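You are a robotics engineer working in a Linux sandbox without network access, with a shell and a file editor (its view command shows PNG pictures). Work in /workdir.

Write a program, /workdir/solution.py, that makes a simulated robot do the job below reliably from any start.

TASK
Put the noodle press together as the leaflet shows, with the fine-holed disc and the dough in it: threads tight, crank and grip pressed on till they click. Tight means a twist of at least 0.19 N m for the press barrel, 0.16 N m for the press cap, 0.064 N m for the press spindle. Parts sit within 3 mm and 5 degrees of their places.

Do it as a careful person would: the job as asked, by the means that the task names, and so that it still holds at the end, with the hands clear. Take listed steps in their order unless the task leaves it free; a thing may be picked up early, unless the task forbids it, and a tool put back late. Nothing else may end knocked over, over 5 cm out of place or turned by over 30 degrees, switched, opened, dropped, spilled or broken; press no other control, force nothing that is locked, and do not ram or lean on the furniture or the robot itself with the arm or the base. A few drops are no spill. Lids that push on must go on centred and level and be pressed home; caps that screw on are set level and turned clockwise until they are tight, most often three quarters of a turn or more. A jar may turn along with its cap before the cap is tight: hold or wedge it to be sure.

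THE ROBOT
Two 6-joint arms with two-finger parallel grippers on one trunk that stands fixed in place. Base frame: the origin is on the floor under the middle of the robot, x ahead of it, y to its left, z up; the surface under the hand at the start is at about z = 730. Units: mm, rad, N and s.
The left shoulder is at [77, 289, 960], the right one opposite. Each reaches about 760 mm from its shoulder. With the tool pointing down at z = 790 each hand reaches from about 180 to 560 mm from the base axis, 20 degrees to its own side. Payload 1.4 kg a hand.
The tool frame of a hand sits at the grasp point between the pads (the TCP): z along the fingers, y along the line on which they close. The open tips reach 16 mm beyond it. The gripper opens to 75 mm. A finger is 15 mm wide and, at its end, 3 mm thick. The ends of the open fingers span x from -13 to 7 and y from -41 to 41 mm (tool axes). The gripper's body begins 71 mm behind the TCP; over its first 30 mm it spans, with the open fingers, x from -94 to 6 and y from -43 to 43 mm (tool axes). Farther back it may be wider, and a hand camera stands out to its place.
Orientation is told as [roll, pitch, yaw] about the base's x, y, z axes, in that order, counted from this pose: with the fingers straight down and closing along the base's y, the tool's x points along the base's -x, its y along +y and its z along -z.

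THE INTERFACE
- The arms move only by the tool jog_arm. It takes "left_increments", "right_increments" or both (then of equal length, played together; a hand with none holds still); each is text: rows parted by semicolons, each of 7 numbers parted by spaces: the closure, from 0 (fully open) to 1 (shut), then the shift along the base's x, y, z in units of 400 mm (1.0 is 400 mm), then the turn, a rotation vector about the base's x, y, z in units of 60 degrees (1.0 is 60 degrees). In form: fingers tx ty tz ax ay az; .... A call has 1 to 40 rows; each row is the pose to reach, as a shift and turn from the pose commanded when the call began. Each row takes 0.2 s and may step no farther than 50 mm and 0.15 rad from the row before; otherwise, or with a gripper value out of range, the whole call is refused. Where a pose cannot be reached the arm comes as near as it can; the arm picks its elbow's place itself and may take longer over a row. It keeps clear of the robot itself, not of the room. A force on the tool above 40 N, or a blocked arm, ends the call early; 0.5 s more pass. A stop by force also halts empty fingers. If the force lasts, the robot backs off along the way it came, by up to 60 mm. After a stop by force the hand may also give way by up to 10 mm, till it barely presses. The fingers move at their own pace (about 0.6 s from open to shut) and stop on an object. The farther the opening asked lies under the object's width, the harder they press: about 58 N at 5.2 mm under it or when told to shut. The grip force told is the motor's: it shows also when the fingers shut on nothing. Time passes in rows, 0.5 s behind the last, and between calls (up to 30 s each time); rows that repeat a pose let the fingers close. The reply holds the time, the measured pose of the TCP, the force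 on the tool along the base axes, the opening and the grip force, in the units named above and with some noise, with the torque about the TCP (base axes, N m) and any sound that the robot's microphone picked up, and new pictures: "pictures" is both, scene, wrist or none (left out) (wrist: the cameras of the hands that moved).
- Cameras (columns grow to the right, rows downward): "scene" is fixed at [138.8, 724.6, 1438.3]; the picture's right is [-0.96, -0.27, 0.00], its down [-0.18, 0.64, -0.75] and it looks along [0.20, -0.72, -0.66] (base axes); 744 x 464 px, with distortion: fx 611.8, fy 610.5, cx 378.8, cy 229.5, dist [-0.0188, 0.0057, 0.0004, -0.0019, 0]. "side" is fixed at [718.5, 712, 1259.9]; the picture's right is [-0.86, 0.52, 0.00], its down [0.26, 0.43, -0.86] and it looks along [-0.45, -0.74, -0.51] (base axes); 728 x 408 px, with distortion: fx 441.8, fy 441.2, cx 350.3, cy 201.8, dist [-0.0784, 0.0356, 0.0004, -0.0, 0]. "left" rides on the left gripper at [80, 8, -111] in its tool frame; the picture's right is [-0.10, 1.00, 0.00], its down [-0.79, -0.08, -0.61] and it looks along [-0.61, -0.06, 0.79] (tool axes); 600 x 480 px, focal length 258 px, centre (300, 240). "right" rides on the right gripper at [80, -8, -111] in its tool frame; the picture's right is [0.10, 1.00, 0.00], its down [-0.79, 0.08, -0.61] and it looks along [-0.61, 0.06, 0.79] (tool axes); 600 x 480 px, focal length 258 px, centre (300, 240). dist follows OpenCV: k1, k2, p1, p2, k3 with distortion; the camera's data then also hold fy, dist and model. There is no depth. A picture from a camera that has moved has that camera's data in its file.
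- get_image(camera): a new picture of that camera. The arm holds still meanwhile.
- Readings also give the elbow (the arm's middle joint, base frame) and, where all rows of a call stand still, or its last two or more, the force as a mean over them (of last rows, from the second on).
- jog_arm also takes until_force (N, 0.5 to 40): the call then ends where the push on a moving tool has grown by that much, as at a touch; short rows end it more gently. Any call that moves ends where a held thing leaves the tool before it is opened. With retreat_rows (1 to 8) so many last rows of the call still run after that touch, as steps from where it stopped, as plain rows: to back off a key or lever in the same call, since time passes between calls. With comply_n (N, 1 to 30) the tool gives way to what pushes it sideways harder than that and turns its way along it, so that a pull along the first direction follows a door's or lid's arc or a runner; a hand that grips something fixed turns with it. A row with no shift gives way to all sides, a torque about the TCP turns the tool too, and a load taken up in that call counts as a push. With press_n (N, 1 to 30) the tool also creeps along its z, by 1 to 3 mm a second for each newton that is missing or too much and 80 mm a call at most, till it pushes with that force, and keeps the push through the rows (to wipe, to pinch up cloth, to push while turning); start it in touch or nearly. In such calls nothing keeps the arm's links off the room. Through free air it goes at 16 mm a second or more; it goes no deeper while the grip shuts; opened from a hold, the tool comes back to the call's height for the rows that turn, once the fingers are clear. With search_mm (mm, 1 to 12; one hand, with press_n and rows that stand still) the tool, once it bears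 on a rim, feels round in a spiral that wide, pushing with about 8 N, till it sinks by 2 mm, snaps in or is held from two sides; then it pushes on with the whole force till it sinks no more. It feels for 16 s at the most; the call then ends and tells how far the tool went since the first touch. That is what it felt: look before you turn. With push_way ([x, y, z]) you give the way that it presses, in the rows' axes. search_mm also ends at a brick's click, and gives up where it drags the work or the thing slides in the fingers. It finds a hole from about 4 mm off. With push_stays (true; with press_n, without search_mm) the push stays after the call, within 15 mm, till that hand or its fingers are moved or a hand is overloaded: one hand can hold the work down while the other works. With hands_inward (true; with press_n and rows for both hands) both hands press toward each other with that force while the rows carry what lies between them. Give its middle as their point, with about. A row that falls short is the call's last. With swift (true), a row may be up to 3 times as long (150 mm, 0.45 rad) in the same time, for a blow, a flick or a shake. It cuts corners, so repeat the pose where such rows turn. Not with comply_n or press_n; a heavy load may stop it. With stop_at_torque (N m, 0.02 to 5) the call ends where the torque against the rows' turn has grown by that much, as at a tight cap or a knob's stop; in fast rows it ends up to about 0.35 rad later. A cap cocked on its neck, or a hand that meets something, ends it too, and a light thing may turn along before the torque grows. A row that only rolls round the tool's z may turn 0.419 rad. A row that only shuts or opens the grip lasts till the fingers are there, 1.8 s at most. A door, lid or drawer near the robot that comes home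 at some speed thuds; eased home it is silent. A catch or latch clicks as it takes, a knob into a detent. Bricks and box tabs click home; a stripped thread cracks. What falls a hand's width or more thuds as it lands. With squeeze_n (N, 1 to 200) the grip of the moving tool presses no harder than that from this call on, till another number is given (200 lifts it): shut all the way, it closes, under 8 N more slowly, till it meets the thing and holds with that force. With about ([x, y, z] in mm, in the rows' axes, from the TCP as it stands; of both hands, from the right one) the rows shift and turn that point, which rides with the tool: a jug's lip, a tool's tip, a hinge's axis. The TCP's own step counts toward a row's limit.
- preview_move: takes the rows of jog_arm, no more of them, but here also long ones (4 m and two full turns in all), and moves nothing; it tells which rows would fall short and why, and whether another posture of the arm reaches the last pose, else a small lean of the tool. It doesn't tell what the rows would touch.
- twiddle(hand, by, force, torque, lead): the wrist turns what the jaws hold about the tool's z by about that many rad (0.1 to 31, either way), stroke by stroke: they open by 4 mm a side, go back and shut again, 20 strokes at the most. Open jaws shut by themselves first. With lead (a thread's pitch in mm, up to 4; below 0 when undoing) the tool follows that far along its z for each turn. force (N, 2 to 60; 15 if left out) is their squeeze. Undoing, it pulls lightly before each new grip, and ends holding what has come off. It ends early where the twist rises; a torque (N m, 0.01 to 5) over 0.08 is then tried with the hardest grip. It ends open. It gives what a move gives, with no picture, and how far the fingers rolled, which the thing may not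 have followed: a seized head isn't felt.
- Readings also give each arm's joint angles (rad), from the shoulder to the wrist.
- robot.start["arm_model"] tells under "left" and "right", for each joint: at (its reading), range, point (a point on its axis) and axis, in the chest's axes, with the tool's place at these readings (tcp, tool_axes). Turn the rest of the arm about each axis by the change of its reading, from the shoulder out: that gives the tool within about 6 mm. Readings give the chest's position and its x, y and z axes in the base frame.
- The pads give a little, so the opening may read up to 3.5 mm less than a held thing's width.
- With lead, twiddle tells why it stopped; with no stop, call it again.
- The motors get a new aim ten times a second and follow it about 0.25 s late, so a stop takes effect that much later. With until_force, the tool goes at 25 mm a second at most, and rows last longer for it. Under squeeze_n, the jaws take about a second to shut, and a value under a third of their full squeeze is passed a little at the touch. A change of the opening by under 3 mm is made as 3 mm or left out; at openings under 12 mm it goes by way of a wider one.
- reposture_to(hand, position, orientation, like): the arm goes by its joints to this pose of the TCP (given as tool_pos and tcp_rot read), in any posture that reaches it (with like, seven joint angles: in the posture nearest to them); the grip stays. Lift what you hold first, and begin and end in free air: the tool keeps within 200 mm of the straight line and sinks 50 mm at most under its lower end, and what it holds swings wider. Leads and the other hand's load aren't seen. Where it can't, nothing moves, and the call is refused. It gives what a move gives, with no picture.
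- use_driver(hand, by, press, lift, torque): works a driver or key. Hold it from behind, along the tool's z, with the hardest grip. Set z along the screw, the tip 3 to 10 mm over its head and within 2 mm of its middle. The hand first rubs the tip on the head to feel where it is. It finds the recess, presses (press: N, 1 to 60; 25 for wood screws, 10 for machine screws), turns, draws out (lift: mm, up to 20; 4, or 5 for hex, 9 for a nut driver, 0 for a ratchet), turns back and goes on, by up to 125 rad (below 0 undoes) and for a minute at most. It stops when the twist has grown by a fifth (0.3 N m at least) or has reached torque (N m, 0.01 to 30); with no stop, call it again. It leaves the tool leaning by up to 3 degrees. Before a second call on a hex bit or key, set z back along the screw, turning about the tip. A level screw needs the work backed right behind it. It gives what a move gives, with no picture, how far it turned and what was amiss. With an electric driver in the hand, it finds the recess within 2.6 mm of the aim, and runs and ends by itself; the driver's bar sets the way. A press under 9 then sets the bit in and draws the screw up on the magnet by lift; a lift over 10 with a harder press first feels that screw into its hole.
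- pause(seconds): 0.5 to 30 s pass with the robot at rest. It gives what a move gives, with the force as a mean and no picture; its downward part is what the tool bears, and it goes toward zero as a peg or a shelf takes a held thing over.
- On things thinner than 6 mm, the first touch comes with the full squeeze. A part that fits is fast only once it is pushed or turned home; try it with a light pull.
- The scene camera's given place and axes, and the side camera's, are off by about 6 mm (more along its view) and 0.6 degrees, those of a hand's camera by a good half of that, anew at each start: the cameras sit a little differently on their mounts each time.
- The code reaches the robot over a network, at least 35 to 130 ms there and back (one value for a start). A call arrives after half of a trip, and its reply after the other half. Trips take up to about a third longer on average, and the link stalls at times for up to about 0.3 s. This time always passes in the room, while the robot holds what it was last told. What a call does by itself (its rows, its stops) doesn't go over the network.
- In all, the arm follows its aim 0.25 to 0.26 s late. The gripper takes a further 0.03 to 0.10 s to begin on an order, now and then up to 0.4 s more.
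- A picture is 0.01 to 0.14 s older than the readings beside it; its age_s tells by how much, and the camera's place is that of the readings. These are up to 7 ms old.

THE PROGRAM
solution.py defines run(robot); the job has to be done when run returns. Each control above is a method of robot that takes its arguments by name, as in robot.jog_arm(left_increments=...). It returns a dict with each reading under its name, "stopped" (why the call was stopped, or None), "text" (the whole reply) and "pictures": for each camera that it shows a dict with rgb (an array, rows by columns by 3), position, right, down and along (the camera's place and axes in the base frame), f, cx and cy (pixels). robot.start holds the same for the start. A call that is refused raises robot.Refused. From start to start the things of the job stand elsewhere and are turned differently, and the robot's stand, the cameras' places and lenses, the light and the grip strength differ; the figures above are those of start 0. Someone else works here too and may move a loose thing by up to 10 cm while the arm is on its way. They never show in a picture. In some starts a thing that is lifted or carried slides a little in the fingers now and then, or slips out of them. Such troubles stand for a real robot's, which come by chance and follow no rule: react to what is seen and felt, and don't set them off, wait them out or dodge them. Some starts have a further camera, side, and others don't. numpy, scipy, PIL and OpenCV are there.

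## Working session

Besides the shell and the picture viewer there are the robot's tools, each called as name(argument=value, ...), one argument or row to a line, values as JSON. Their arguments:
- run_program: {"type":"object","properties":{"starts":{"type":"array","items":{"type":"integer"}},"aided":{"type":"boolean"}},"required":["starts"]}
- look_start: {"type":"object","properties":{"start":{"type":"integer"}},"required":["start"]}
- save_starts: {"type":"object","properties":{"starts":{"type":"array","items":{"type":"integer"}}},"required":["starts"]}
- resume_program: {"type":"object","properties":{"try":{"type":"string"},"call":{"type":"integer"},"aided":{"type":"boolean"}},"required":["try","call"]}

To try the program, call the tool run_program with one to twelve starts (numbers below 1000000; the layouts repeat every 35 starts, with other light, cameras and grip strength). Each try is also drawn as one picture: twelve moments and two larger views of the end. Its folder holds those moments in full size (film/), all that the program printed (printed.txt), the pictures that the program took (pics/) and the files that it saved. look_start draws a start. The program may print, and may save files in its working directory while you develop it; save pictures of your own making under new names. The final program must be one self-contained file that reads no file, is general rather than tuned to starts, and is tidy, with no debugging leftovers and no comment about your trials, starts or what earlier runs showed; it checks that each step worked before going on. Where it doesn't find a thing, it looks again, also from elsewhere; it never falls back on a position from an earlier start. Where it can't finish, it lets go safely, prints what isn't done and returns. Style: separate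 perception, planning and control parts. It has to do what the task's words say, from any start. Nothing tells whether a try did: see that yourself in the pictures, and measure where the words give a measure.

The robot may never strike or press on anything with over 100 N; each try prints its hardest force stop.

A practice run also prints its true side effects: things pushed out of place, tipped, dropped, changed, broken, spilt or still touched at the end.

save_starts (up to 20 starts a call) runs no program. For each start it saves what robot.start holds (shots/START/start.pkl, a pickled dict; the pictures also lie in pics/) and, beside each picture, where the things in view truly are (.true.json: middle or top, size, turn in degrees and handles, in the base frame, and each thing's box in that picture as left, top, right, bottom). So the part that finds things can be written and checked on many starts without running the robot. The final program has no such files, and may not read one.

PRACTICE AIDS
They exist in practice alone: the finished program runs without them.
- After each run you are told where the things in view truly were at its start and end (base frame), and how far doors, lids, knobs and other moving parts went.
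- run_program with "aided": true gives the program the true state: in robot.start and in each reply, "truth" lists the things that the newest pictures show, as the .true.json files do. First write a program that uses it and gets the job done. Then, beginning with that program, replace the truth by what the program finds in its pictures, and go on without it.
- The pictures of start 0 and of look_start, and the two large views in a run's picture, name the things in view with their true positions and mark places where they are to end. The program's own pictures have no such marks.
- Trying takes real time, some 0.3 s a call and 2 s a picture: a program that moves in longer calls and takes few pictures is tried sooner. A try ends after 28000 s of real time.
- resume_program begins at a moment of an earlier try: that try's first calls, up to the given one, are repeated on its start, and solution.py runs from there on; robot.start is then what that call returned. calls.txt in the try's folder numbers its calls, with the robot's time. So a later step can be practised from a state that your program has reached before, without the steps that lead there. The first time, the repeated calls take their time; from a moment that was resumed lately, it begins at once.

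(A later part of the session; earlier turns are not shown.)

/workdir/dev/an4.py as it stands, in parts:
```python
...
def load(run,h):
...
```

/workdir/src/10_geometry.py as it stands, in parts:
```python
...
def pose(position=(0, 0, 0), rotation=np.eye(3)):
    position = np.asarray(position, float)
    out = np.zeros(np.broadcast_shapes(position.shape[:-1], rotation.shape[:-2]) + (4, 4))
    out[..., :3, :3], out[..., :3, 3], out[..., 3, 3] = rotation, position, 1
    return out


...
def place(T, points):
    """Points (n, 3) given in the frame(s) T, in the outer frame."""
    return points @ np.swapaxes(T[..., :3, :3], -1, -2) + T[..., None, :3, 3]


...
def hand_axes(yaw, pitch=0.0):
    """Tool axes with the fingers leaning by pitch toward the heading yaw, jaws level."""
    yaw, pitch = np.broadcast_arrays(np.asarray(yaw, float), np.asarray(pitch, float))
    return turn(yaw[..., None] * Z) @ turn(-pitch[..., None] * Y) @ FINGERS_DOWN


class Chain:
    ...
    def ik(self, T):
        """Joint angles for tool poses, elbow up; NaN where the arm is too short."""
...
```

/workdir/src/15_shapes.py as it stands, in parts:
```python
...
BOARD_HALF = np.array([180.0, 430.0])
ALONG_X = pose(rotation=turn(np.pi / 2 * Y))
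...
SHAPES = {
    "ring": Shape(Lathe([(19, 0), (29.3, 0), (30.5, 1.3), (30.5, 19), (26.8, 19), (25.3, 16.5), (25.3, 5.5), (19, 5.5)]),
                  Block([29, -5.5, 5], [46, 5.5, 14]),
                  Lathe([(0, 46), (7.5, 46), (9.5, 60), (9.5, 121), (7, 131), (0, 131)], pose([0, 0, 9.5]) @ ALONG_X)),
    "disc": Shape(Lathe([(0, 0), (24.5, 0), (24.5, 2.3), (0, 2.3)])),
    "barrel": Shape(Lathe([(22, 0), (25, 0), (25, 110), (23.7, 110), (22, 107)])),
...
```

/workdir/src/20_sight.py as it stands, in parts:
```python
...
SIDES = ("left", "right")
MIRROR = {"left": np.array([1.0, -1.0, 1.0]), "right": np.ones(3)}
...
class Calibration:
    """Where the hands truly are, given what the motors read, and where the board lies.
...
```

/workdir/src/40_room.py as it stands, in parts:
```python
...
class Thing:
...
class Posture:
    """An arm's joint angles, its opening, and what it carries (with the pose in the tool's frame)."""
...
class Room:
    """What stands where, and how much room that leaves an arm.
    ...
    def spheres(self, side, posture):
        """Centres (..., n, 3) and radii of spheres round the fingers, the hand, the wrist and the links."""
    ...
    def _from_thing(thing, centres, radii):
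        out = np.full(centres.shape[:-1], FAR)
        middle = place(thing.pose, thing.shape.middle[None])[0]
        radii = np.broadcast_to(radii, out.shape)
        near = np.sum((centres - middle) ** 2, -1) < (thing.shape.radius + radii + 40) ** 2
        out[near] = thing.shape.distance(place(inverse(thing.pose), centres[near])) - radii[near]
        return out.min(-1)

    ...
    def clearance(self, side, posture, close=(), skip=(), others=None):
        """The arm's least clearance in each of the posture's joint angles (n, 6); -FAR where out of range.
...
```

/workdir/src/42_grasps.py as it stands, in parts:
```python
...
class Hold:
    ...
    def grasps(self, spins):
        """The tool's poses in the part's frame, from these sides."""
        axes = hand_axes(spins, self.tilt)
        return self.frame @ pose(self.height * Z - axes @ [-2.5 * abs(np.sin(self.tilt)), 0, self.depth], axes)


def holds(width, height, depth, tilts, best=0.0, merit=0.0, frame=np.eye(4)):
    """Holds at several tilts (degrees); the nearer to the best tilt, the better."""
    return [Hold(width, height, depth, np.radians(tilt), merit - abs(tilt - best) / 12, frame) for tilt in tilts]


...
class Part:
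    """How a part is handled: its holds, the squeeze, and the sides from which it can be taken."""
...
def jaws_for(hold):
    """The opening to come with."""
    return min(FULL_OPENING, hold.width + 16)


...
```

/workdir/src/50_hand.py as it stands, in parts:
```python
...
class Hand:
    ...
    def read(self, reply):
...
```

```bash
cd /workdir && cat src/40_room.py src/42_grasps.py src/50_hand.py
```

```text
# =============================================================================
# Planning: room for the arms
# =============================================================================

# Spheres (x, z, radius) that fill a finger, and (x, y, z, radius) that cover the rest of the right hand.
FINGER_SPHERES = np.array([(x, z, radius) for z, radius, row in (
    (14.3, 1.7, (5, -1.5, -8)), (8, 2.8, (4, -5, -13)), (0, 3.8, (3, -7, -17)), (-10, 5, (2, -11, -25)),
    (-22, 6.5, (0, -16, -33)), (-36, 9.5, (-2, -25, -47)), (-52, 12.5, (-5, -35, -62)), (-66, 13, (-6, -45, -82)))
    for x in row], float)
BODY_SPHERES = np.array([(x, y, -92, 22) for x in (-70, -44, -14) for y in (-28, 0, 28)]
                        + [(-44, 0, z, 37) for z in (-125, -155, -185)]
                        + [(10, -3, -116, 13), (45, -5, -120, 13), (88, -8, -124, 26)], float)
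WRIST = np.array([[-44.0, 0.0, -166.0]])
PLATFORM = Block([-150, -440, 780], [158, 440, 858])
FAR = 80.0


@dataclass
class Thing:
    shape: Shape
    pose: np.ndarray


@dataclass
class Posture:
    """An arm's joint angles, its opening, and what it carries (with the pose in the tool's frame)."""

    q: np.ndarray
    opening: float = FULL_OPENING
    cargo: Thing = None


class Room:
    """What stands where, and how much room that leaves an arm.

    All clearances are reckoned so that TIGHT is just enough to grasp by, and WIDE enough to travel by.
    """

    TIGHT, WIDE = 5.0, 24.0
    JOINT_ROOM = 0.07

    def __init__(self, calibration):
        self.calibration, self.chains = calibration, calibration.chains
        self.things = {}
        self.postures = {}
        self.random = np.random.default_rng(0)

    def spheres(self, side, posture):
        """Centres (..., n, 3) and radii of spheres round the fingers, the hand, the wrist and the links."""
        x, z, radius = FINGER_SPHERES.T
        hand = np.vstack([np.c_[x, sign * (posture.opening / 2 + radius), z, radius] for sign in (1, -1)]
                         + [BODY_SPHERES * np.r_[MIRROR[side], 1]])
        points, _, tool = self.chains[side].joints(posture.q)
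        wrist = place(tool, WRIST)
        shares = np.array([0.0, 0.3, 0.6, 0.85])[:, None]
        links = [wrist + 1.6 * (points[..., 4:5, :] - wrist)]
        links += [points[..., j:j + 1, :] + shares * (points[..., j - 1:j, :] - points[..., j:j + 1, :]) for j in (3, 2)]
        return np.concatenate([place(tool, hand[:, :3])] + links, -2), np.r_[hand[:, 3], 42, [50] * 8], tool

    def floor(self, points, spread=0.0):
        """The height of the board or table under points."""
        local = place(inverse(self.calibration.board_pose), points)
        return np.where(np.all(np.abs(local[..., :2]) < BOARD_HALF + np.asarray(spread)[..., None], -1), BOARD_TOP, TABLE_TOP)

    def _behind(self, points):
        """Distance from what may stand behind the board: the leaning leaflet, and pots past its end."""
        x, y, z = np.moveaxis(place(inverse(self.calibration.board_pose), points), -1, 0)
        x = x - BOARD_HALF[0] - 30
        slope = 0.58 * (z + BOARD_TOP - TABLE_TOP) - 0.81 * x
        return np.minimum(slope, np.maximum.reduce([-x, np.abs(y) * -1 + BOARD_HALF[1], z - 240]))

    @staticmethod
    def _from_thing(thing, centres, radii):
        out = np.full(centres.shape[:-1], FAR)
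        middle = place(thing.pose, thing.shape.middle[None])[0]
        radii = np.broadcast_to(radii, out.shape)
        near = np.sum((centres - middle) ** 2, -1) < (thing.shape.radius + radii + 40) ** 2
        out[near] = thing.shape.distance(place(inverse(thing.pose), centres[near])) - radii[near]
        return out.min(-1)

    @staticmethod
    def _between(centres, radii, other_centres, other_radii):
        squares = (np.sum(centres ** 2, -1)[..., None] + np.sum(other_centres ** 2, -1)[..., None, :]
                   - 2 * centres @ np.swapaxes(other_centres, -1, -2))
        return (np.sqrt(np.maximum(squares, 0)) - radii[:, None] - other_radii).min((-1, -2))

    def clearance(self, side, posture, close=(), skip=(), others=None):
        """The arm's least clearance in each of the posture's joint angles (n, 6); -FAR where out of range.

        It may come very near the things named in close; others is the other arm's posture.
        """
        out = np.full(len(posture.q), -FAR)
        able = self.chains[side].room(posture.q) > self.JOINT_ROOM
        if not able.any():
            return out
        centres, radii, tool = self.spheres(side, Posture(posture.q[able], posture.opening))
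        coarse = np.r_[1, 15:25, 25, 39:len(radii)]
        hand, links = coarse[:-8], coarse[-4:]
        least = np.minimum.reduce([
            (centres[..., 2] - radii - self.floor(centres, radii + 3)).min(-1) + 4,
            (self._behind(centres) - radii).min(-1),
            (PLATFORM.distance(centres[:, hand]) - radii[hand]).min(-1) - 5,
            self._between(centres[:, hand], radii[hand], centres[:, links], radii[links]),
            self._between(centres[:, hand], radii[hand], self.chains[side].base + np.outer([-50, 20], Z), np.full(2, 70.0))])
        other_side = SIDES[1 - SIDES.index(side)]
        other_centres, other_radii, _ = self.spheres(other_side, others or self.postures[other_side])
        least = np.minimum(least, self._between(centres[:, coarse], radii[coarse], other_centres[coarse], other_radii[coarse]) - 12)
        cargo = None if posture.cargo is None else place(tool @ posture.cargo.pose, posture.cargo.shape.corners)
        if cargo is not None:
            least = np.minimum.reduce([least, (cargo[..., 2] - self.floor(cargo)).min(-1) + 8, self._behind(cargo).min(-1) + 15,
                                       PLATFORM.distance(cargo).min(-1),
                                       self._between(cargo, np.zeros(cargo.shape[1]), other_centres, other_radii)])
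        for name, thing in self.things.items():
            if name not in skip:
                ease = self.TIGHT * (name in close)
                least = np.minimum(least, self._from_thing(thing, centres, radii) + ease)
                if cargo is not None and name not in close:
                    least = np.minimum(least, self._from_thing(thing, cargo, 0.0))
        out[able] = least
        return out

    def footing(self, thing, skip=()):
        """How far a thing that is set down lies from the others and from the board's borders."""
        points = place(thing.pose, thing.shape.corners)
        inside = BOARD_HALF - np.abs(place(inverse(self.calibration.board_pose), points)[:, :2])
        return min([inside.min() + 20] + [float(self._from_thing(other, points, 0.0))
                                          for name, other in self.things.items() if name not in skip])

    def steps(self, side, corners, stride=28.0):
        """Joint angles, a row apart, along straight pieces in joint space."""
        out = []
        for a, b in zip(corners, corners[1:]):
            tools = self.chains[side].fk(np.linspace(a, b, 5))
            length = np.linalg.norm(np.diff(tools[:, :3, 3], axis=0), axis=1).sum()
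            count = int(max(length, 300 * np.abs(b - a).max(), 260 * gap(tools[0], tools[-1])[1]) / stride) + 1
            out.append(np.linspace(a, b, count + 1)[1:])
        return np.vstack(out)

    def route(self, side, goal, skip=()):
        """Joint angles, a row apart, from the arm's present posture to goal; None if there is no way."""
        now, chain = self.postures[side], self.chains[side]

        def room_at(q):
            return self.clearance(side, Posture(np.array(q), now.opening, now.cargo), skip=skip)

        def shortfall(corners):
            path = self.steps(side, corners, 14.0)
            climb = 2.5 * np.arange(len(path))
            wanted = np.minimum(self.WIDE, np.minimum(ends[0] + climb, ends[1] + climb[::-1]) - 1.5)
            return (wanted - room_at(path)).max()

        def raised(q):
            tool = chain.fk(q)
            options = [chain.ik(shifted(tool, height * Z)) for height in (40, 90, 150)]
            options += [q - lift * np.array([0, 1, back, 0, 0, 0]) for lift in (0.15, 0.3, 0.5) for back in (0, -0.8)]
            return [[]] + [[option] for option, room in zip(options, room_at(options)) if room > self.TIGHT]

        def length(corners):
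            return np.linalg.norm(np.diff(corners, axis=0) * [1.5, 1.5, 1.2, 0.6, 0.6, 0.3], axis=1).sum()

        ends = room_at([now.q, goal])
        ends[0] = max(ends[0], -10.0)
        if shortfall([now.q, goal]) <= 0:
            return self.steps(side, [now.q, goal])
        ways = sorted(([now.q] + up + down + [goal] for up in raised(now.q) for down in raised(goal)), key=length)
        vias = (now.q + goal) / 2 + self.random.normal(0, 1, (300, 6)) * [0.3, 0.4, 0.4, 0.5, 0.4, 0.6]
        detours = []
        for via in vias[room_at(vias) > self.WIDE]:
            way = ways[self.random.integers(len(ways))]
            detours.append(way[:(len(way) + 1) // 2] + [via] + way[(len(way) + 1) // 2:])
        best, least = None, 8.0
        for way in ways + sorted(detours, key=length)[:80]:
            missing = shortfall(way)
            if missing < least:
                best, least = way, missing
            if missing <= 0:
                break
        return None if best is None else self.steps(side, best)
# =============================================================================
# Planning: grasps and transfers
# =============================================================================

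@dataclass
class Hold:
    """A way to hold a part: across width at a height on its axis, depth beyond the TCP, leaning by tilt."""

    width: float
    height: float
    depth: float
    tilt: float
    merit: float = 0.0
    frame: np.ndarray = field(default_factory=lambda: np.eye(4))

    def grasps(self, spins):
        """The tool's poses in the part's frame, from these sides."""
        axes = hand_axes(spins, self.tilt)
        return self.frame @ pose(self.height * Z - axes @ [-2.5 * abs(np.sin(self.tilt)), 0, self.depth], axes)


def holds(width, height, depth, tilts, best=0.0, merit=0.0, frame=np.eye(4)):
    """Holds at several tilts (degrees); the nearer to the best tilt, the better."""
    return [Hold(width, height, depth, np.radians(tilt), merit - abs(tilt - best) / 12, frame) for tilt in tilts]


@dataclass
class Part:
    """How a part is handled: its holds, the squeeze, and the sides from which it can be taken."""

    holds: list
    squeeze: float
    spins: np.ndarray = field(default_factory=lambda: np.radians(np.arange(0, 360, 15)))
    round: bool = True
    rolls: bool = False


STEEP = (-100, -85, -70, -55, -45, -35, -20, 0, 20, 35, 45, 55, 70, 85, 100, 115, 130)
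GENTLE = (-30, -15, 0, 10, 20, 30, 40, 50)
PARTS = {
    "ring": Part(holds(61, 11, 7, GENTLE, 10), 200, round=False),
    "disc": Part(holds(49, 1.1, 10.5, (-10, 0, 10, 20, 30, 37), 5), 18),
    "barrel": Part(holds(51, 78, 0, STEEP, 30) + holds(50, 95, 3, STEEP[:-3], 20, -1), 200, rolls=True),
    "dough": Part(holds(41, 70, 6, STEEP[2:-3], 10) + holds(41, 45, 2, STEEP + (145,), 40, -15), 4.5, rolls=True),
    "piston": Part(holds(16, 19, 10, GENTLE + (60,)) + holds(42.6, 6.5, 10, GENTLE, merit=-15), 30),
    "cap": Part(holds(57.5, 7, 11, GENTLE) + holds(23.6, 23, 9, GENTLE + (60,), merit=-3), 200),
    "spindle": Part(holds(21.2, 103, 3, GENTLE + (60,)), 200),
    "crank": Part(holds(19, 6, 10, (-40, -30, -20, -10, 0, 10, 20, 30, 40), 10), 200, np.array([0, np.pi]), round=False),
    "grip": Part(holds(21, 19, 7, STEEP, 30), 200, rolls=True),
}
HANDLE = Part(holds(19, 105, 7, (45, 55, 65, 75, 90), 55, frame=pose([0, 0, 9.5]) @ ALONG_X), 200,
              np.radians([-15, 0, 15]), round=False)


@dataclass
class Transfer:
    """One hand takes a part at grasp (the tool in the part's frame) and lets it go with the tool at release."""

    side: str
    hold: Hold
    grasp: np.ndarray
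    goal: np.ndarray
    release: np.ndarray
    score: float


def jaws_for(hold):
    """The opening to come with."""
    return min(FULL_OPENING, hold.width + 16)


def withdrawn(tools, distance):
    return tools @ pose([0, 0, -distance])


class GraspPlanner:
    """Chooses hands, holds and sides by trying them all against the room."""

    STAND_OFF = 45.0

    def __init__(self, room, parked):
        self.room, self.parked = room, parked

    def rate(self, side, name, part, where, rise, close=(), others=None, sink=0.0):
        """Scores (holds, spins) for handling a part at a pose where it comes or goes rise mm upright.

        The score is -inf where there is no room. The part may be let go up to sink mm above its place.
        """
        room, chain = self.room, self.room.chains[side]
        others = others or self.parked[SIDES[1 - SIDES.index(side)]]
        thing = Thing(SHAPES[name], where)
        scores = np.full((len(part.holds), len(part.spins)), -np.inf)
        for row, hold in zip(scores, part.holds):
            tools = where @ hold.grasps(part.spins)
            q = chain.ik(np.stack([tools, shifted(tools, rise * Z), withdrawn(tools, 20), withdrawn(tools, self.STAND_OFF)]))
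            joint_room = chain.room(q).min(0)
            able = np.flatnonzero((joint_room > room.JOINT_ROOM + 0.04) & (np.ptp(q, axis=0).max(-1) < 0.9))
            if not len(able):
                continue
            q = q[:, able]
            own = room._from_thing(thing, *room.spheres(side, Posture(q[0], hold.width + 3))[:2])
            clear = room.clearance(side, Posture(q.reshape(-1, 6), jaws_for(hold)), close, (name,), others)
            clear = clear.reshape(4, -1) + np.array([0, -3, -2, -6])[:, None]
            score = (hold.merit + 0.3 * np.minimum(clear, 20).sum(0) / 2 + 15 * np.minimum(joint_room[able], 0.35)
                     - 1.5 * np.abs(q[0, :, 4] - np.pi / 2) - 0.5 * np.abs(q[0, :, 5]))
            row[able] = np.where((clear.min(0) >= room.TIGHT) & (own > -0.5), score, -np.inf)
        return scores

    @staticmethod
    def pair(side, part, taken, given, goal):
        """The best transfer, from the scores for taking a part and for giving it up at goal."""
        if part.round:
            total = taken.max(1) + given.max(1)
            i = total.argmax()
            first, second, score = taken[i].argmax(), given[i].argmax(), total[i]
        else:
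            i, first = np.unravel_index((taken + given).argmax(), taken.shape)
            second, score = first, (taken + given)[i, first]
        grasps = part.holds[i].grasps(part.spins)
        return Transfer(side, part.holds[i], grasps[first], goal, goal @ grasps[second], score)
# =============================================================================
# Control: moving one hand
# =============================================================================

class Hand:
    """An arm with its gripper and camera, moved in terms of where the tool truly is.

    Friction makes each joint rest a dead band behind its command; lead is how far the command is ahead
    of the joint, and play the way that the joint moved last.
    """

    DEAD_BAND = np.array([5, 15.5, 9.5, 12, 7.5, 8.5]) * 1e-3
    IDLE, RUN_UP = 7e-4, 0.018
    ROW_SHIFT, ROW_TURN, MOST_ROWS = 45.0, 0.14, 40

    def __init__(self, robot, side, calibration):
        self.robot, self.side, self.calibration = robot, side, calibration
        self.chain = calibration.chains[side]
        self.lead, self.play = np.zeros(6), np.zeros(6)
        self.closure = 0.0
        self.read(robot.start)

    def read(self, reply):
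        self.reply = reply
        self.q = np.array(reply[self.side + "_joint angles"])[Chain.MOVING]
        finer = self.chain.ik(read_pose(reply, self.side))
        if np.all(np.abs(finer - self.q) < 0.01):
            self.q = (self.q + finer) / 2
        self.opening = reply[self.side + "_grip_width"]
        self.force = np.array(reply[self.side + "_ft_force"])
        self.torque = np.array(reply[self.side + "_wrist_torque"])

    @property
    def joints(self):
        return self.q + self.calibration.bend(self.side, self.q, self.play)

    @property
    def pose(self):
        return self.chain.fk(self.joints)

    def shot(self, reply=None):
        """The picture in a reply, or a new one."""
        reply = reply or self.robot.get_image(camera=self.side)
        shot = Shot(self.side, reply["pictures"][self.side], self.q, self.play, self.opening)
        self.calibration.add(shot)
        return shot

    def jog(self, commands, closure=None, **options):
        """Sends commanded poses (as the motors read them), one a row."""
        self.closure = self.closure if closure is None else closure
        start = self.chain.fk(self.q + self.lead)
        rows = np.c_[np.full(len(commands), self.closure), (commands[:, :3, 3] - start[:3, 3]) / 400,
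                     turn_vector(commands[:, :3, :3] @ start[:3, :3].T) / np.radians(60)]
        text = ";".join(" ".join("%.6f" % value for value in row) for row in rows)
        reply = self.robot.jog_arm(**{self.side + "_increments": text, "pictures": "none", **options})
        self.read(reply)
        return reply

    def stay(self, rows, closure=None, **options):
        """Rows that stand still, for the fingers or for pressing."""
        return self.jog(np.tile(self.chain.fk(self.q + self.lead), (rows, 1, 1)), closure, **options)

    def follow(self, path, closure=None, rest=0, touch=False, **options):
        """Goes through true joint angles, one a row. Returns the last reply; early, if it was stopped.

        With touch, what the joints fall short by counts as pressing on something and not as sag.
        """
        path = list(path)
        while True:
            true, q, lead, play, run = self.joints, self.q, self.lead, self.play, np.zeros(6)
            commands = [self.chain.fk(q + lead)]
            while path and len(commands) < self.MOST_ROWS - 6 - rest:
                target = path.pop(0)
                moving = np.abs(target - true) > self.IDLE
                way = np.where(moving, np.sign(target - true), play)
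                run = np.where(way == play, run, 0) + moving * np.abs(target - true)
                true, play = np.where(moving, target, true), way
                q = np.where(moving, true - self.calibration.bend(self.side, true, play), q)
                lead = np.where(moving, play * self.DEAD_BAND, lead)
                command = self.chain.fk(q + lead)
                count = int(max(np.divide(gap(commands[-1], command), (self.ROW_SHIFT, self.ROW_TURN)))) + 1
                commands += list(blend(commands[-1], command, np.arange(1, count + 1) / count))
            extra = {} if not path else {"pictures": "none"}
            reply = self.jog(np.array(commands[1:] + commands[-1:] * (0 if path else rest)), closure, **{**options, **extra})
            self.play, self.lead = play, lead + q - self.q
            if not touch:
                self.lead = np.where(run > 0.008, lead, np.clip(self.lead, -1.4 * self.DEAD_BAND, 1.4 * self.DEAD_BAND))
            if reply["stopped"] or "out of reach" in reply["text"]:
                self.lead = np.zeros(6)
                return reply
            if not path:
                return reply

    def line(self, target, speed=30.0, start=None):
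        """Joint angles on the straight way to a pose, speed mm apart at most."""
        start = self.pose if start is None else start
        distance, angle = gap(start, target)
        count = int(max(distance, 300 * angle) / speed) + 1
        return self.chain.ik(blend(start, target, np.arange(1, count + 1) / count))

    def move(self, target, speed=30.0, **options):
        return self.follow(self.line(target, speed), **options)

    def settle(self, target, point=np.zeros(3), within=0.5, tries=8):
        """Brings a point of the tool's frame exactly to where the target pose has it, from above.

        Small steps stick and slip, so every joint takes a short run-up each time.
        """
        goal = self.chain.ik(target)
        travel = goal - self.chain.ik(shifted(target, 9 * Z))
        way = np.where(travel < 0, -1.0, 1.0)
        run = way * np.maximum(np.abs(travel), self.RUN_UP)
        for attempt in range(tries):
            self.follow([(self.joints + goal - run) / 2] * (gap(self.pose, target)[0] > 15) + [goal - run] * 2
                        + [goal - run * share for share in (2 / 3, 1 / 3, 0)])
            miss = (place(self.pose, point[None]) - place(target, point[None]))[0]
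            if np.hypot(miss[0], miss[1]) < within * (1 + 0.1 * attempt) and abs(miss[2]) < 3 * within:
                break
        return miss

    def set_jaws(self, opening, squeeze=200.0, rows=2):
        return self.stay(rows, 1 - opening / FULL_OPENING, squeeze_n=squeeze)
```

```bash
cd /workdir && cat dev/debug.py dev/exp.py dev/x4.py dev/t3.py dev/lay.py dev/lib.py dev/vs.py dev/build.py
```

```text
import pickle,time,os,base64,zlib
np.set_printoptions(precision=2,suppress=True,linewidth=200)
class Rec:
    """logs calls; texts go to texts.txt"""
    def __init__(s,robot):
        s.r=robot; s.start=robot.start; s.Refused=robot.Refused; s.n=0; s.log=[]; s.truth={}; s.f=open('texts.txt','w'); s.keep('start',{},s.start); s.pic=0
    def keep(s,name,kw,r):
        d={k:v for k,v in r.items() if k!='pictures'}; d['call']=name; d['kw']=kw; s.log.append(d)
        for t in r.get('truth') or []: s.truth[t['name']]=t
        s.f.write('--- %d %s %s\n%s\n'%(s.n,name,{k:(v if 'incr' not in k else '%d rows, last %s'%(v.count(';')+1,v.split(';')[-1])) for k,v in kw.items()},r.get('text'))); s.f.flush()
    def __getattr__(s,name):
        def call(**kw):
            s.n+=1
            r=getattr(s.r,name)(**kw); s.keep(name,kw,r); return r
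        return call
    def save(s): pickle.dump(s.log,open('log.pkl','wb'))
def crop(s,P,half=45,size=400,rot=True):
    c=s.project(np.array([P],float))[0]; h=half*s.focal/max(30,(np.array(P)-s.camera[:3,3])@s.camera[:3,2]); k=size/2/h
    M=np.array([[k,0,size/2-k*c[0]],[0,k,size/2-k*c[1]]])
    if rot: M=np.array([[-1,0,size],[0,-1,size]])@np.vstack([M,[0,0,1]])
    return cv2.warpAffine(s.rgb[:,:,::-1].copy(),M,(size,size),flags=cv2.INTER_CUBIC),M
def overlay(s,bs,cam=None,screens=(),size=400,half=None):
    cam=s.camera if cam is None else cam
    C=np.vstack([place(b.pose,b.shape.corners) for b in bs]); P=(C.min(0)+C.max(0))/2
    im,M=crop(s,P,half or np.linalg.norm(C-P,axis=1).max()*1.1+8,size)
    for b in bs:
        t=EdgeTrace(b,s,cam,list(screens)+[(o.shape,o.pose) for o in bs if o is not b],2)
        for p,o in zip(t.pixels@M[:,:2].T+M[:,2],t.outline):
            cv2.circle(im,(int(p[0]*16),int(p[1]*16)),14,(0,255,0) if o else (255,0,255),-1,cv2.LINE_AA,4)
    return im
def pack(s):
    d=dict(s.__dict__); d['_tones']=None; d['rgb']=cv2.imencode('.png',s.rgb)[1]; d['free']=cv2.imencode('.png',s.free)[1]; return d
def unpack(d):
    s=Shot.__new__(Shot); s.__dict__.update(d); s.rgb=cv2.imdecode(d['rgb'],1); s.free=cv2.imdecode(d['free'],0); return s
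NAMES={'ring':'press ring','disc':'fine-holed disc','barrel':'press barrel','dough':'dough roll','piston':'press piston','cap':'press cap','spindle':'press spindle','crank':'press crank','grip':'wooden crank grip'}
SURVEY=[(300,130,960,10,0),(260,260,990,-50,10),(250,420,960,60,5),(380,380,940,10,20),(430,180,930,-20,15),(380,20,930,35,10),(260,30,940,-75,0),(300,200,960,-95,-10),(250,330,970,0,0)]
UP=[8,8,1.5,.008,.008,.1]; LY=[1.5,8,8,.2,.02,0]
def lying(c,yaw,h):
    a=level(np.array(yaw)); R=np.array([Z,np.cross(a,Z),a]).T
    return pose(np.array(c)-a*h/2,R)
class Ex:
    def __init__(s,robot,state=None):
        s.r=Rec(robot); s.P={}; s.G={}; s.nv=0; s.fits=[]
        if state:
            st=pickle.loads(zlib.decompress(base64.b64decode(state))); s.cal=Calibration(st['start']); s.cal.errors=st['errors']; s.cal.board=st['board']; s.P=st['P']; s.G=st['G']; s.start=st['start']
        else:
            s.cal=Calibration(robot.start); s.start={k:v for k,v in robot.start.items() if k not in('pictures','text','truth')}; s.start['pictures']={h:{k:v for k,v in robot.start['pictures'][h].items() if k!='rgb'} for h in SIDES}
        s.H={h:Hand(s.r,h,s.cal) for h in SIDES}; s.L,s.R=s.H['left'],s.H['right']
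        if state:
            for h in SIDES: s.H[h].lead,s.H[h].play,s.H[h].closure=st['H'][h][:3]
    def mark(s,name):
        st=dict(start=s.start,errors=s.cal.errors,board=s.cal.board,P=s.P,G=s.G,H={h:(H.lead,H.play,H.closure) for h,H in s.H.items()})
        open('state_%s.txt'%name,'w').write(base64.b64encode(zlib.compress(pickle.dumps(st))).decode()); print('MARK',name,'call',s.r.n)
    def done(s): s.r.save(); pickle.dump(s.fits,open('fits.pkl','wb'))
    def jmove(s,H,T,**k):
        a,b=H.joints,H.chain.ik(T); assert H.chain.room(b)>0,('unreachable',T,b)
        n=int(max(np.abs(b-a).max()/0.09,gap(H.pose,T)[0]/30))+1
        return s.chk(H.follow(a+(b-a)*(np.arange(1,n+1)/n)[:,None],**k))
    def chk(s,r):
        if r['stopped'] or 'out of reach' in r['text']: print('  STOP',s.r.n,r['stopped'],[l for l in r['text'].split('\n') if 'reach' in l])
        return r
    def move(s,H,T,speed=30,**k):
        assert H.chain.room(H.chain.ik(T))>0,('unreachable',T,H.chain.ik(T))
        return s.chk(H.move(T,speed,**k))
    def survey(s):
        s.jmove(s.L,pose([250,330,970],hand_axes(0,0)))
        for h in('right','left'):
            H=s.H[h]; sg=-MIRROR[h][1]
            for x,y,z,yaw,pit in SURVEY:
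                p=np.array([x,sg*y,z]); H.shot(s.jmove(H,pose(p,hand_axes(heading(p-H.chain.base)+sg*np.radians(yaw),np.radians(pit))),rest=2,pictures='wrist'))
            s.cal.measure_fingers(h)
        s.cal.guess_board(); print(s.cal.solve((60,40,25,15,8,5,3,2,2)),s.cal.board)
        pickle.dump([pack(x) for x in s.cal.shots],open('survey.pkl','wb'))
        T=s.r.truth; c=T['blue parts board']['centre']; B=pose([*s.cal.board[:2],0],turn(s.cal.board[2]*Z))@pose([-c[0],-c[1],0])
        for n,full in NAMES.items():
            t=T[full]; c=np.array(t['centre']); yaw=np.radians(t['yaw']); z=t['foot_top_z'][0]
            if n in('barrel','grip'): P=lying(c,yaw+np.pi,t['size'][2])
            elif n=='ring': P=pose([c[0],c[1]-50,z],turn(np.pi/2*Z))
            else: P=pose([c[0],c[1]+25*(n=='crank'),z],turn(yaw*Z))
            s.P[n]=B@P
    def fit(s,bs,shots,label,reaches=(10,5,2),screens=(),shakes=None):
        cams=fit_shapes(bs,shots,reaches,screens,shakes); s.nv+=1
        cv2.imwrite('v%02d_%s.jpg'%(s.nv,label),np.hstack([overlay(x,bs,c,screens) for x,c in zip(shots,cams)]))
        s.fits.append((label,[pack(x) for x in shots],cams,[b.pose for b in bs]))
        for b in bs: print('  fit',s.nv,label,'step',b.step[:3],np.degrees(b.step[3:]),'match %.2f seen %.2f'%(b.match,b.seen),'doubt',b.doubt[:3])
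        return cams
    def see(s,H,n,spread=UP,screens=()):
        b=Belief(SHAPES[n],s.P[n],spread); s.fit([b],[H.shot()],n,screens=screens); s.P[n]=b.pose
    def tr(s,*ns):
        for n in ns: t=s.r.truth.get(NAMES[n]); print('  truth',n,t['centre'],t['yaw'],t['tilt'],t['foot_top_z'])
    def st(s,H,tag=''): print('  st',s.r.n,tag,H.side,'pos',H.pose[:3,3],'F',H.force,'T',H.torque,'w',H.opening,'gf',H.reply[H.side+'_gripper_force'])
    def pick(s,H,n,grasp,width,squeeze,spread=UP,back=45,screens=()):
        pre=lambda d: nudged(grasp(s.P[n]),np.array([0,0,-d,0,0,0.]))
        s.jmove(H,shifted(pre(back),[0,0,70]),closure=0.); s.move(H,pre(back)); s.see(H,n,spread,screens)
        s.move(H,pre(20),closure=1-min(75,width+22)/75); s.move(H,pre(0),6); print('  miss',H.pose[:3,3]-pre(0)[:3,3])
        H.set_jaws(0,squeeze,rows=6); s.st(H,'gripped '+n); s.G[n]=inverse(H.pose)@s.P[n]
    def held(s,H,n):
        return Belief(SHAPES[n],H.pose@s.G[n],[2,2,2,.02,.05,.02],H.pose)
    def inhand(s,H,n):
        b=s.held(H,n); s.fit([b],[H.shot()],n+'_held'); s.G[n]=inverse(H.pose)@b.pose
    def carry(s,H,n,T,speed=20,**k): return s.move(H,T@inverse(s.G[n]),speed,**k)
    def align(s,H,n,target,seat,above,both=False,tshape=None,rounds=2):
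        "seat: pose of part in target frame"
        for k in range(rounds):
            shots=[H.shot()]+([s.H['left' if H is s.R else 'right'].shot()] if both else [])
            a=s.held(H,n); b=Belief(tshape or SHAPES[target],s.P[target],UP); s.fit([a,b],shots,n+'_align',shakes=[0,2][:len(shots)])
            s.G[n]=inverse(H.pose)@a.pose; s.P[target]=b.pose
            rel=inverse(b.pose@seat)@a.pose; print('  rel',rel[:3,3],'tilt',np.degrees(rel[:2,2]))
            T=s.goal(H,n,target,seat,above); n0=s.r.n; print('  miss',H.settle(T,s.G[n][:3,3]),s.r.n-n0)
    def goal(s,H,n,target,seat,above):
        now=H.pose@s.G[n]; g=s.P[target]@seat
        R=g[:3,:3] if n=='crank' else turn_onto(now[:3,2],g[:3,2])@now[:3,:3]
        return pose(g[:3,3]+above*Z,R)@inverse(s.G[n])
    def watch(s,H,P,az,pitch=20,d=70):
        R=hand_axes(az,rad(pitch)); cam=s.cal.mount(H.side); v=R@unit(np.array([0,0,8.])-cam[:3,3]+[14,0,20])
        s.jmove(H,pose(P-v*(140+d)-R@cam[:3,3],R),closure=0.)
    def up(s,H,d=60,**k): s.move(H,shifted(H.pose,[0,0,d]),15,**k)
    def back(s,H,d=50,**k): s.move(H,nudged(H.pose,np.array([0,0,-d,0,0,0.])),15,**k)
    def park(s,H): s.jmove(H,pose([250,-330*MIRROR[H.side][1],970],hand_axes(0,0)))
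def at(P,p): return place(P,np.array([p],float))[0]
rad=np.radians
def handle_grasp(P,pitch=35): return pose(at(P,[100,0,15]),hand_axes(heading(-P[:3,0]),rad(pitch)))
def run(robot):
    e=Ex(robot,STATE)
    try: script(e)
    finally: e.done()
STATE=None
def script(e):
    L,R=e.L,e.R
    e.survey(); e.mark('surveyed')
    # stiffness
    out=[]
    for p,yaw,pit in(([380,-230,758],14,0),([380,-230,758],100,0),([400,-230,755],14,30)):
        T=pose(p,hand_axes(rad(yaw),rad(pit))); e.jmove(R,shifted(T,[0,0,40]),closure=1.); e.move(R,shifted(T,[0,0,10]),8); c=R.q+R.lead; C=R.chain.fk(c)
        for d in list(range(6,42,5))+list(range(36,0,-10)):
            k=R.chain.ik(shifted(C,[0,0,-d])); R.lead=c-R.q; R.jog(R.chain.fk(np.array([k]*3))); c=k; out.append((c,R.q.copy(),np.array(R.reply.get('right_mean force',R.force)),R.torque.copy()))
            print(d,R.pose[:3,3],out[-1][2],R.torque,(c-R.q)*1e3,R.reply['stopped'])
            if R.force[2]>28 or R.reply['stopped']: break
        R.lead=c-R.q; e.up(R,60)
    pickle.dump(out,open('fr.pkl','wb')); e.park(R)
    e.pick(L,'ring',lambda P:shifted(handle_grasp(P),[0,0,3]),19,200); e.up(L,25); e.up(L,5); e.inhand(L,'ring')
    T=pose([350,-180,742],turn(rad(90)*Z)); e.carry(L,'ring',shifted(T,[0,0,25])); e.carry(L,'ring',shifted(T,[0,0,8]),6); e.st(L)
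    e.carry(L,'ring',shifted(T,[0,0,-5]),5); e.st(L,'down'); L.set_jaws(45); e.st(L,'open'); e.P['ring']=T; e.back(L); e.see(L,'ring'); e.up(L,80); e.tr('ring'); e.mark('ring')
    e.pick(L,'disc',lambda P: pose(at(P,[0,0,1])-11*hand_axes(rad(-45),rad(20))[:,2],hand_axes(rad(-45),rad(20))),49,15); e.up(L,80); e.inhand(L,'disc')
    T=pose(e.P['ring'][:3,3]+[0,0,35],turn(rad(-15)*Z)@e.P['disc'][:3,:3]); e.carry(L,'disc',shifted(T,[0,0,60])); e.carry(L,'disc',T,10)
    e.watch(R,at(e.P['ring'],[0,0,22]),rad(45),20,90)
    seat=pose([0,0,19]); e.align(L,'disc','ring',seat,8,both=True); e.mark('discover')
    e.align(L,'disc','ring',seat,4,both=True); e.st(L)
    r=L.set_jaws(62); R.shot(); e.tr('disc','ring'); e.back(L,40); L.shot(); e.tr('disc','ring'); e.up(L,80); e.mark('disc')
from lib import *
import base64,zlib
st=pickle.loads(zlib.decompress(base64.b64decode(open('runs/010_start0/state_ring.txt').read())))
cal=Calibration(st['start']); cal.errors=st['errors']; cal.board=st['board']
room=Room(cal)
for n,P in st['P'].items(): room.things[n]=Thing(SHAPES[n],P)
parked={h:Posture(cal.chains[h].ik(pose([240,-400*MIRROR[h][1],985],hand_axes(-.5*MIRROR[h][1],0.1)))) for h in SIDES}; room.postures=dict(parked)
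print([ (room.clearance(h,Posture(parked[h].q[None])),parked[h].q) for h in SIDES])
gp=GraspPlanner(room,parked)
for n,p in PARTS.items():
    for h in SIDES:
        t=time.time(); s=gp.rate(h,n,p,st['P'][n],30); print(n,h,'%.2fs'%(time.time()-t),' '.join('%d:%.0f'%(round(np.degrees(H.tilt)),x) for H,x in zip(p.holds,s.max(1)) if x>-99))
print(gp.rate('left','ring',HANDLE,st['P']['ring'],10))
t=time.time(); r=room.route('right',cal.chains['right'].ik(pose([400,0,800],hand_axes(.5,.3)))); print(len(r),time.time()-t)
import json,pickle,glob
import numpy as np
names=['press ring','fine-holed disc','star disc','ribbon disc','press barrel','dough roll','press piston','press cap','press spindle','press crank','wooden crank grip','blue parts board','noodle press leaflet']
def truth(s):
    T={}
    for f in glob.glob(f'/workdir/shots/{s}/pics/*.true.json'):
        for t in json.load(open(f))['things']: T[t['name']]=t
    return T
if __name__=='__main__':
  for n in names:
    print(n)
    for s in range(35):
        T=truth(s)
        t=T.get(n)
        if t: print('  ',s,t['centre'],t['size'],t['yaw'],t['tilt'],t['foot_top_z'],{k:v for k,v in t.items() if k not in('name','centre','size','yaw','tilt','foot_top_z','box')})
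  allN=set()
  for s in range(35): allN|=set(truth(s))
  print(allN-set(names))
import sys,glob,pickle,os,json,time
sys.path.insert(0,'/workdir/dev')
for _f in sorted(glob.glob('/workdir/src/*.py')): exec(compile(open(_f).read(),_f,'exec'),globals())
np.set_printoptions(precision=2,suppress=True,linewidth=200)
import cv2,numpy as np,sys,glob,os
# usage: vs.py RUN width scale patterns... : packs pictures saved by the program
run=sorted(glob.glob('/workdir/runs/%s*'%sys.argv[1]))[0]; W=int(sys.argv[2]); sc=float(sys.argv[3]); fs=[]
for a in sys.argv[4:]: fs+=sorted(glob.glob(run+'/'+a))
rows=[[]]
for f in fs:
    im=cv2.imread(f)
    if '/pics/' in f and ('left' in f or 'right' in f): im=cv2.rotate(im,cv2.ROTATE_180)
    im=cv2.resize(im,None,fx=sc,fy=sc,interpolation=cv2.INTER_CUBIC if sc>1 else cv2.INTER_AREA); cv2.putText(im,os.path.basename(f)[:-4],(3,14),0,0.5,(0,0,255),1)
    if rows[-1] and sum(i.shape[1] for i in rows[-1])+im.shape[1]>W: rows.append([])
    rows[-1].append(im)
w=max(sum(i.shape[1] for i in r) for r in rows); out=[]
for r in rows:
    h=max(i.shape[0] for i in r); x=np.hstack([np.pad(i,((0,h-i.shape[0]),(0,0),(0,0))) for i in r]); out.append(np.pad(x,((0,0),(0,w-x.shape[1]),(0,0))))
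cv2.imwrite('/workdir/dev/v/a.jpg',np.vstack(out),[1,90])
import sys,glob
def source(extra=None,upto='9'):
    fs=[f for f in sorted(glob.glob('/workdir/src/*.py')) if f.split('/')[-1]<upto]
    s='\n\n\n'.join(open(f).read().strip('\n') for f in fs)+'\n'
    for e in extra or []: s+='\n\n'+open(e).read()
    return s
if __name__=='__main__':
    open('/workdir/solution.py','w').write(source(sys.argv[1:]))
```

View /workdir/start0/pics/000_scene.png

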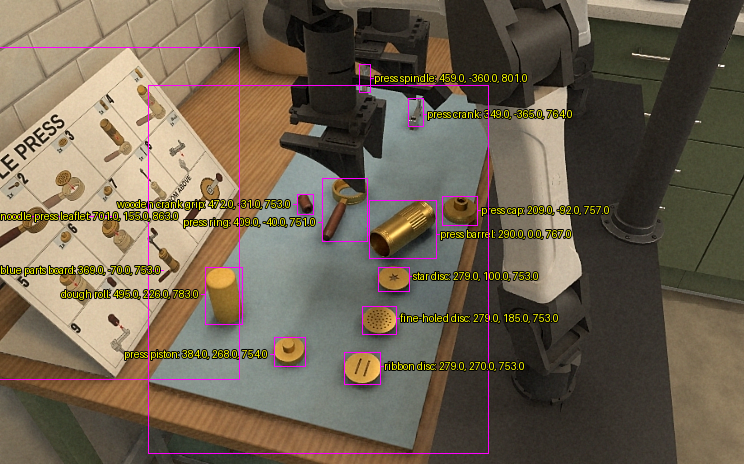

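```bash
cd /workdir && cat > dev/t4.py <<'E'
from lib import *
import base64,zlib
st=pickle.loads(zlib.decompress(base64.b64decode(open('runs/010_start0/state_ring.txt').read())))
cal=Calibration(st['start']); cal.errors=st['errors']; cal.board=st['board']
room=Room(cal)
for n,P in st['P'].items(): room.things[n]=Thing(SHAPES[n],P); print(n,P[:3,3],P[:3,2],P[:3,0])
parked={h:Posture(cal.chains[h].ik(pose([240,-400*MIRROR[h][1],985],hand_axes(-.5*MIRROR[h][1],0.1)))) for h in SIDES}; room.postures=dict(parked)
print(cal.chains['left'].low,cal.chains['left'].high,cal.chains['right'].low,cal.chains['right'].high)
def show(side,n,part,hs):
    for hold in hs:
        T=st['P'][n]@hold.grasps(part.spins); ch=cal.chains[side]; q=ch.ik(T); r=ch.room(q)
        c=room.clearance(side,Posture(q,jaws_for(hold)),(),(n,))
        own=np.full(len(q),np.nan); ok=r>0
        own[ok]=room._from_thing(room.things[n],*room.spheres(side,Posture(q[ok],hold.width+3))[:2])
        print(n,hold.width,np.degrees(hold.tilt).round(),'z',T[0,2,3].round(1)); print('  room',r[::2]); print('  clr',c[::2]); print('  own',own[::2])
show('right','ring',PARTS['ring'],PARTS['ring'].holds[2:4])
show('left','ring',HANDLE,HANDLE.holds[:3])
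show('left','barrel',PARTS['barrel'],PARTS['barrel'].holds[10:13])
E
python3 dev/t4.py
```

```text
ring [ 352.25 -181.33  740.44] [0. 0. 1.] [-0.  1. -0.]
disc [269.55 183.88 752.  ] [0. 0. 1.] [-0.01 -1.    0.  ]
barrel [311.83  43.06 767.  ] [-0.59 -0.8   0.  ] [0. 0. 1.]
dough [485.86 223.26 742.  ] [0. 0. 1.] [-0.95 -0.32  0.  ]
piston [375.17 266.09 742.  ] [0. 0. 1.] [0.08 1.   0.  ]
cap [197.48 -92.58 742.  ] [0. 0. 1.] [0.91 0.42 0.  ]
spindle [ 445.46 -362.45  742.  ] [0. 0. 1.] [-0.01 -1.    0.  ]
crank [ 335.61 -341.63  750.  ] [0. 0. 1.] [-0.01 -1.    0.  ]
grip [450.02 -19.87 753.  ] [ 0.62 -0.78  0.  ] [0. 0. 1.]
[-2.58 -1.54  0.03 -1.54  0.03 -2.06] [3.02 2.06 3.05 1.54 3.11 2.06] [-2.58 -1.54  0.03 -1.54  0.03 -2.06] [3.02 2.06 3.05 1.54 3.11 2.06]
ring 61 0.0 z 758.4
  room [ 0.99  0.49 -0.06 -0.64 -0.92 -0.32  0.24  0.76  0.99  0.97  0.96  0.98]
  clr [  4.3    4.29 -80.   -80.   -80.   -80.     4.3    4.29   4.3    4.34   4.4    4.34]
  own [ 1.55  1.55   nan   nan   nan   nan  1.55  1.55  1.55 -4.3  -2.16  1.55]
ring 61 10.0 z 758.3
  room [ 0.91  0.39 -0.15 -0.69 -0.94 -0.4   0.14  0.67  0.91  0.91  0.91  0.91]
  clr [  3.49   3.47 -80.   -80.   -80.   -80.     3.46   3.45   3.48   3.55   3.61   3.55]
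  own [ 1.55  1.55   nan   nan   nan   nan  1.55  1.55  1.55 -4.11 -1.77  1.55]
ring 19 45.0 z 755.7
  room [-0.27 -0.39]
  clr [-80. -80.]
  own [nan nan]
ring 19 55.0 z 756.4
  room [-0.27 -0.31]
  clr [-80. -80.]
  own [nan nan]
ring 19 65.0 z 756.8
  room [-0.29 -0.28]
  clr [-80. -80.]
  own [nan nan]
barrel 51 45.0 z 765.7
  room [-1.   -1.   -1.   -1.   -1.   -1.    0.15  0.59  0.33 -0.59 -1.41 -1.  ]
  clr [-80.   -80.   -80.   -80.   -80.   -80.   -26.33 -50.78 -79.46 -80.   -80.   -80.  ]
  own [ nan  nan  nan  nan  nan  nan 1.95 1.95 1.95  nan  nan  nan]
barrel 51 55.0 z 765.8
  room [-1.   -1.   -1.   -1.   -1.   -1.    0.35  0.76  0.4  -0.24 -1.3  -1.  ]
  clr [-80.   -80.   -80.   -80.   -80.   -80.    -8.03 -47.19 -79.39 -80.   -80.   -80.  ]
  own [nan nan nan nan nan nan 2.2 2.2 2.2 nan nan nan]
barrel 51 70.0 z 766.2
  room [-1.   -1.   -1.   -1.   -1.   -0.21  0.6   0.94  0.58 -0.42 -1.18 -1.09]
  clr [-80.   -80.   -80.   -80.   -80.   -80.    -5.75 -24.64 -67.31 -80.   -80.   -80.  ]
  own [ nan  nan  nan  nan  nan  nan 1.95 1.95 1.95  nan  nan  nan]
```

```bash
cd /workdir && python3 - <<'E'
import re
p='src/40_room.py'; s=open(p).read()
s=s.replace("np.abs(y) * -1 + BOARD_HALF[1]","BOARD_HALF[1] - np.abs(y)")
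s=s.replace("_from_thing","from_thing")
open(p,'w').write(s)
p='src/42_grasps.py'; s=open(p).read()
s=s.replace("_from_thing","from_thing")
s=s.replace('''HANDLE = Part(holds(19, 105, 7, (45, 55, 65, 75, 90), 55, frame=pose([0, 0, 9.5]) @ ALONG_X), 200,
              np.radians([-15, 0, 15]), round=False)''','''HANDLE = Part(holds(19, 100, 5, (-105, -90, -75, -65, -55, -48, 55, 65, 75, 90, 105, 115, 125), -55, 0, HANDLE_FRAME), 200,
              np.radians([0, 180]), round=False)''')
s=s.replace('''STEEP = (''','''HANDLE_FRAME = pose([0, 0, 9.5]) @ ALONG_X
STEEP = (''')
s=s.replace(", others=None, sink=0.0):",", others=None):").replace(" The part may be let go up to sink mm above its place.","")
open(p,'w').write(s)
E
sed -i 's/_from_thing/from_thing/' dev/t4.py
sed -i "s/^for n,P in st\['P'\].items(): room/st['P']['ring'][2,3]=742\nfor n,P in st['P'].items(): room/" dev/t3.py
python3 dev/t3.py; cat runs/010_start0/calls.txt | sed -n 70,80p | cut -c1-200; ls runs/010_start0; python3 - <<'E'
import pickle
L=pickle.load(open('/workdir/runs/010_start0/log.pkl','rb'))
print(L[75]['text']); print([k for k in L[75]])
for d in L:
    if d.get('truth'): t=d['truth']
print(t)
E
```

```text
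[(array([34.84]), array([-0.51, -0.18,  1.95,  1.27,  1.57, -0.01])), (array([34.92]), array([-0.51, -0.18,  1.95,  1.26,  1.57, -0.01]))]
ring left 0.02s 
ring right 0.03s 0:14 10:15
disc left 0.03s -10:14 0:15 10:15 20:13 30:12 37:11
disc right 0.02s -10:11 0:12 10:15 20:14 30:13 37:12
barrel left 0.05s -100:3 -85:3 100:8 115:8 130:6 -100:3 -85:2 85:1
barrel right 0.05s -100:5 -85:7 -100:6 -85:7 -70:5
dough left 0.08s -70:4 -55:10 -45:11 -35:12 -20:14 0:16 20:16 35:15 45:14 55:13 70:8 -55:-10 -45:-7 -35:-5 -20:-4 0:-1 20:1 35:2 45:2 55:1
dough right 0.03s 55:13 70:9 55:1
piston left 0.07s -15:15 0:17 10:16 20:15
piston right 0.02s 
cap left 0.07s 0:12
cap right 0.07s 0:12
spindle left 0.01s 
spindle right 0.03s -30:13 -15:15 0:17 10:16 20:15 30:15 40:14 50:13 60:11
crank left 0.00s 
crank right 0.02s -40:10 -30:11 -20:12 -10:13 0:15 10:15 20:14 30:12 40:8
grip left 0.02s 
grip right 0.04s -100:3 -85:5 85:10
[[-inf -inf]
 [-inf -inf]
 [-inf -inf]
 [-inf -inf]
 [-inf -inf]
 [-inf -inf]
 [-inf -inf]
 [-inf -inf]
 [-inf -inf]
 [-inf -inf]
 [-inf -inf]
 [-inf -inf]
 [-inf -inf]]
19 0.004698753356933594
70 139.8 s jog_arm
71 141.0 s jog_arm
72 142.1 s jog_arm
73 143.5 s jog_arm
74 143.5 s get_image
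75 145.4 s jog_arm
76 148.1 s jog_arm
77 149.2 s jog_arm
78 149.3 s get_image
79 150.1 s jog_arm
80 151.5 s jog_arm
calls.txt
film
film.png
fits.pkl
fr.pkl
log.pkl
pics
printed.txt
solution.py
state_disc.txt
state_discover.txt
state_ring.txt
state_surveyed.txt
survey.pkl
texts.txt
v01_ring.jpg
v02_ring_held.jpg
v03_ring.jpg
v04_disc.jpg
v05_disc_held.jpg
v06_disc_align.jpg
v07_disc_align.jpg
v08_disc_align.jpg
v09_disc_align.jpg
t: 145.4
left_tool_pos: [363.7, -58.5, 887.9]
left_tcp_rot: [0.065, -0.667, -1.599]
left_ft_force: [-1.8, 0.6, -2.6]
left_wrist_torque: [-0.03, -0.06, 0.02]
left_grip_width: 45.0
left_gripper_force: 0.0
left_joint angles: [0.777, 0.468, 0.0, 1.693, 0.443, 1.15, -0.682]
left_elbow: [159.0, 202.1, 1196.0]
right_tool_pos: [263.6, -328.1, 971.2]
right_tcp_rot: [0.021, -0.045, -0.03]
right_ft_force: [0.3, 0.9, -0.5]
right_wrist_torque: [-0.02, -0.02, -0.03]
right_grip_width: 0.0
right_gripper_force: 0.1
right_joint angles: [-0.136, -0.126, 0.0, 1.972, 1.253, 1.546, -0.106]
right_elbow: [46.9, -298.1, 1222.3]
left joints allow a turn about the tool's z of: [1.396, -2.793]
chest position: [0.0, 0.1, 959.9]
chest axes: [[1.0, 0.0, 0.0], [0.0, 1.0, 0.0], [0.0, 0.0, 1.0]]
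stops so far: 1, the hardest at 40 N
['stopped', 'text', 't', 'left_tool_pos', 'left_tcp_rot', 'left_ft_force', 'left_wrist_torque', 'left_grip_width', 'left_gripper_force', 'left_joint angles', 'left_elbow', 'right_tool_pos', 'right_tcp_rot', 'right_ft_force', 'right_wrist_torque', 'right_grip_width', 'right_gripper_force', 'right_joint angles', 'right_elbow', "left joints allow a turn about the tool's z of", 'chest position', 'chest axes', 'stops so far', 'truth', 'call', 'kw']
[{'name': 'fine-holed disc', 'centre': [368.0, -172.0, 756.0], 'size': [49.0, 49.0, 2.0], 'yaw': -100.0, 'tilt': 31, 'foot_top_z': [737.0, 774.0]}, {'name': 'dough roll', 'centre': [495.0, 226.0, 783.0], 'size': [41.0, 41.0, 82.0], 'yaw': -161.0, 'tilt': 0, 'foot_top_z': [742.0, 824.0]}, {'name': 'press piston', 'centre': [384.0, 268.0, 754.0], 'size': [43.0, 43.0, 24.0], 'yaw': 86.0, 'tilt': 0, 'foot_top_z': [742.0, 766.0]}, {'name': 'press barrel', 'centre': [312.0, -12.0, 767.0], 'size': [50.0, 50.0, 110.0], 'yaw': -29.0, 'tilt': 90, 'foot_top_z': [732.0, 802.0]}, {'name': 'press cap', 'centre': [209.0, -92.0, 757.0], 'size': [58.0, 58.0, 30.0], 'yaw': 25.0, 'tilt': 0, 'foot_top_z': [742.0, 772.0]}, {'name': 'press spindle', 'centre': [459.0, -360.0, 801.0], 'size': [22.0, 22.0, 119.0], 'yaw': -90.0, 'tilt': 0, 'foot_top_z': [742.0, 861.0]}, {'name': 'press crank', 'centre': [349.0, -365.0, 764.0], 'size': [69.0, 19.0, 28.0], 'yaw': -90.0, 'tilt': 0, 'foot_top_z': [750.0, 778.0]}, {'name': 'wooden crank grip', 'centre': [472.0, -31.0, 753.0], 'size': [23.0, 23.0, 35.0], 'yaw': 129.0, 'tilt': 88, 'foot_top_z': [741.0, 765.0]}, {'name': 'press ring', 'centre': [363.0, -124.0, 751.0], 'size': [162.0, 62.0, 19.0], 'yaw': -89.0, 'tilt': 0, 'foot_top_z': [742.0, 761.0]}, {'name': 'blue parts board',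 'centre': [369.0, -70.0, 753.0], 'size': [860.0, 360.0, 47.0], 'yaw': -90.0, 'tilt': 0, 'foot_top_z': [730.0, 777.0]}, {'name': 'star disc', 'centre': [279.0, 100.0, 753.0], 'size': [49.0, 49.0, 2.0], 'yaw': -90.0, 'tilt': 0, 'foot_top_z': [752.0, 754.0]}, {'name': 'ribbon disc', 'centre': [279.0, 270.0, 753.0], 'size': [49.0, 48.0, 2.0], 'yaw': -90.0, 'tilt': 0, 'foot_top_z': [752.0, 754.0]}]
```

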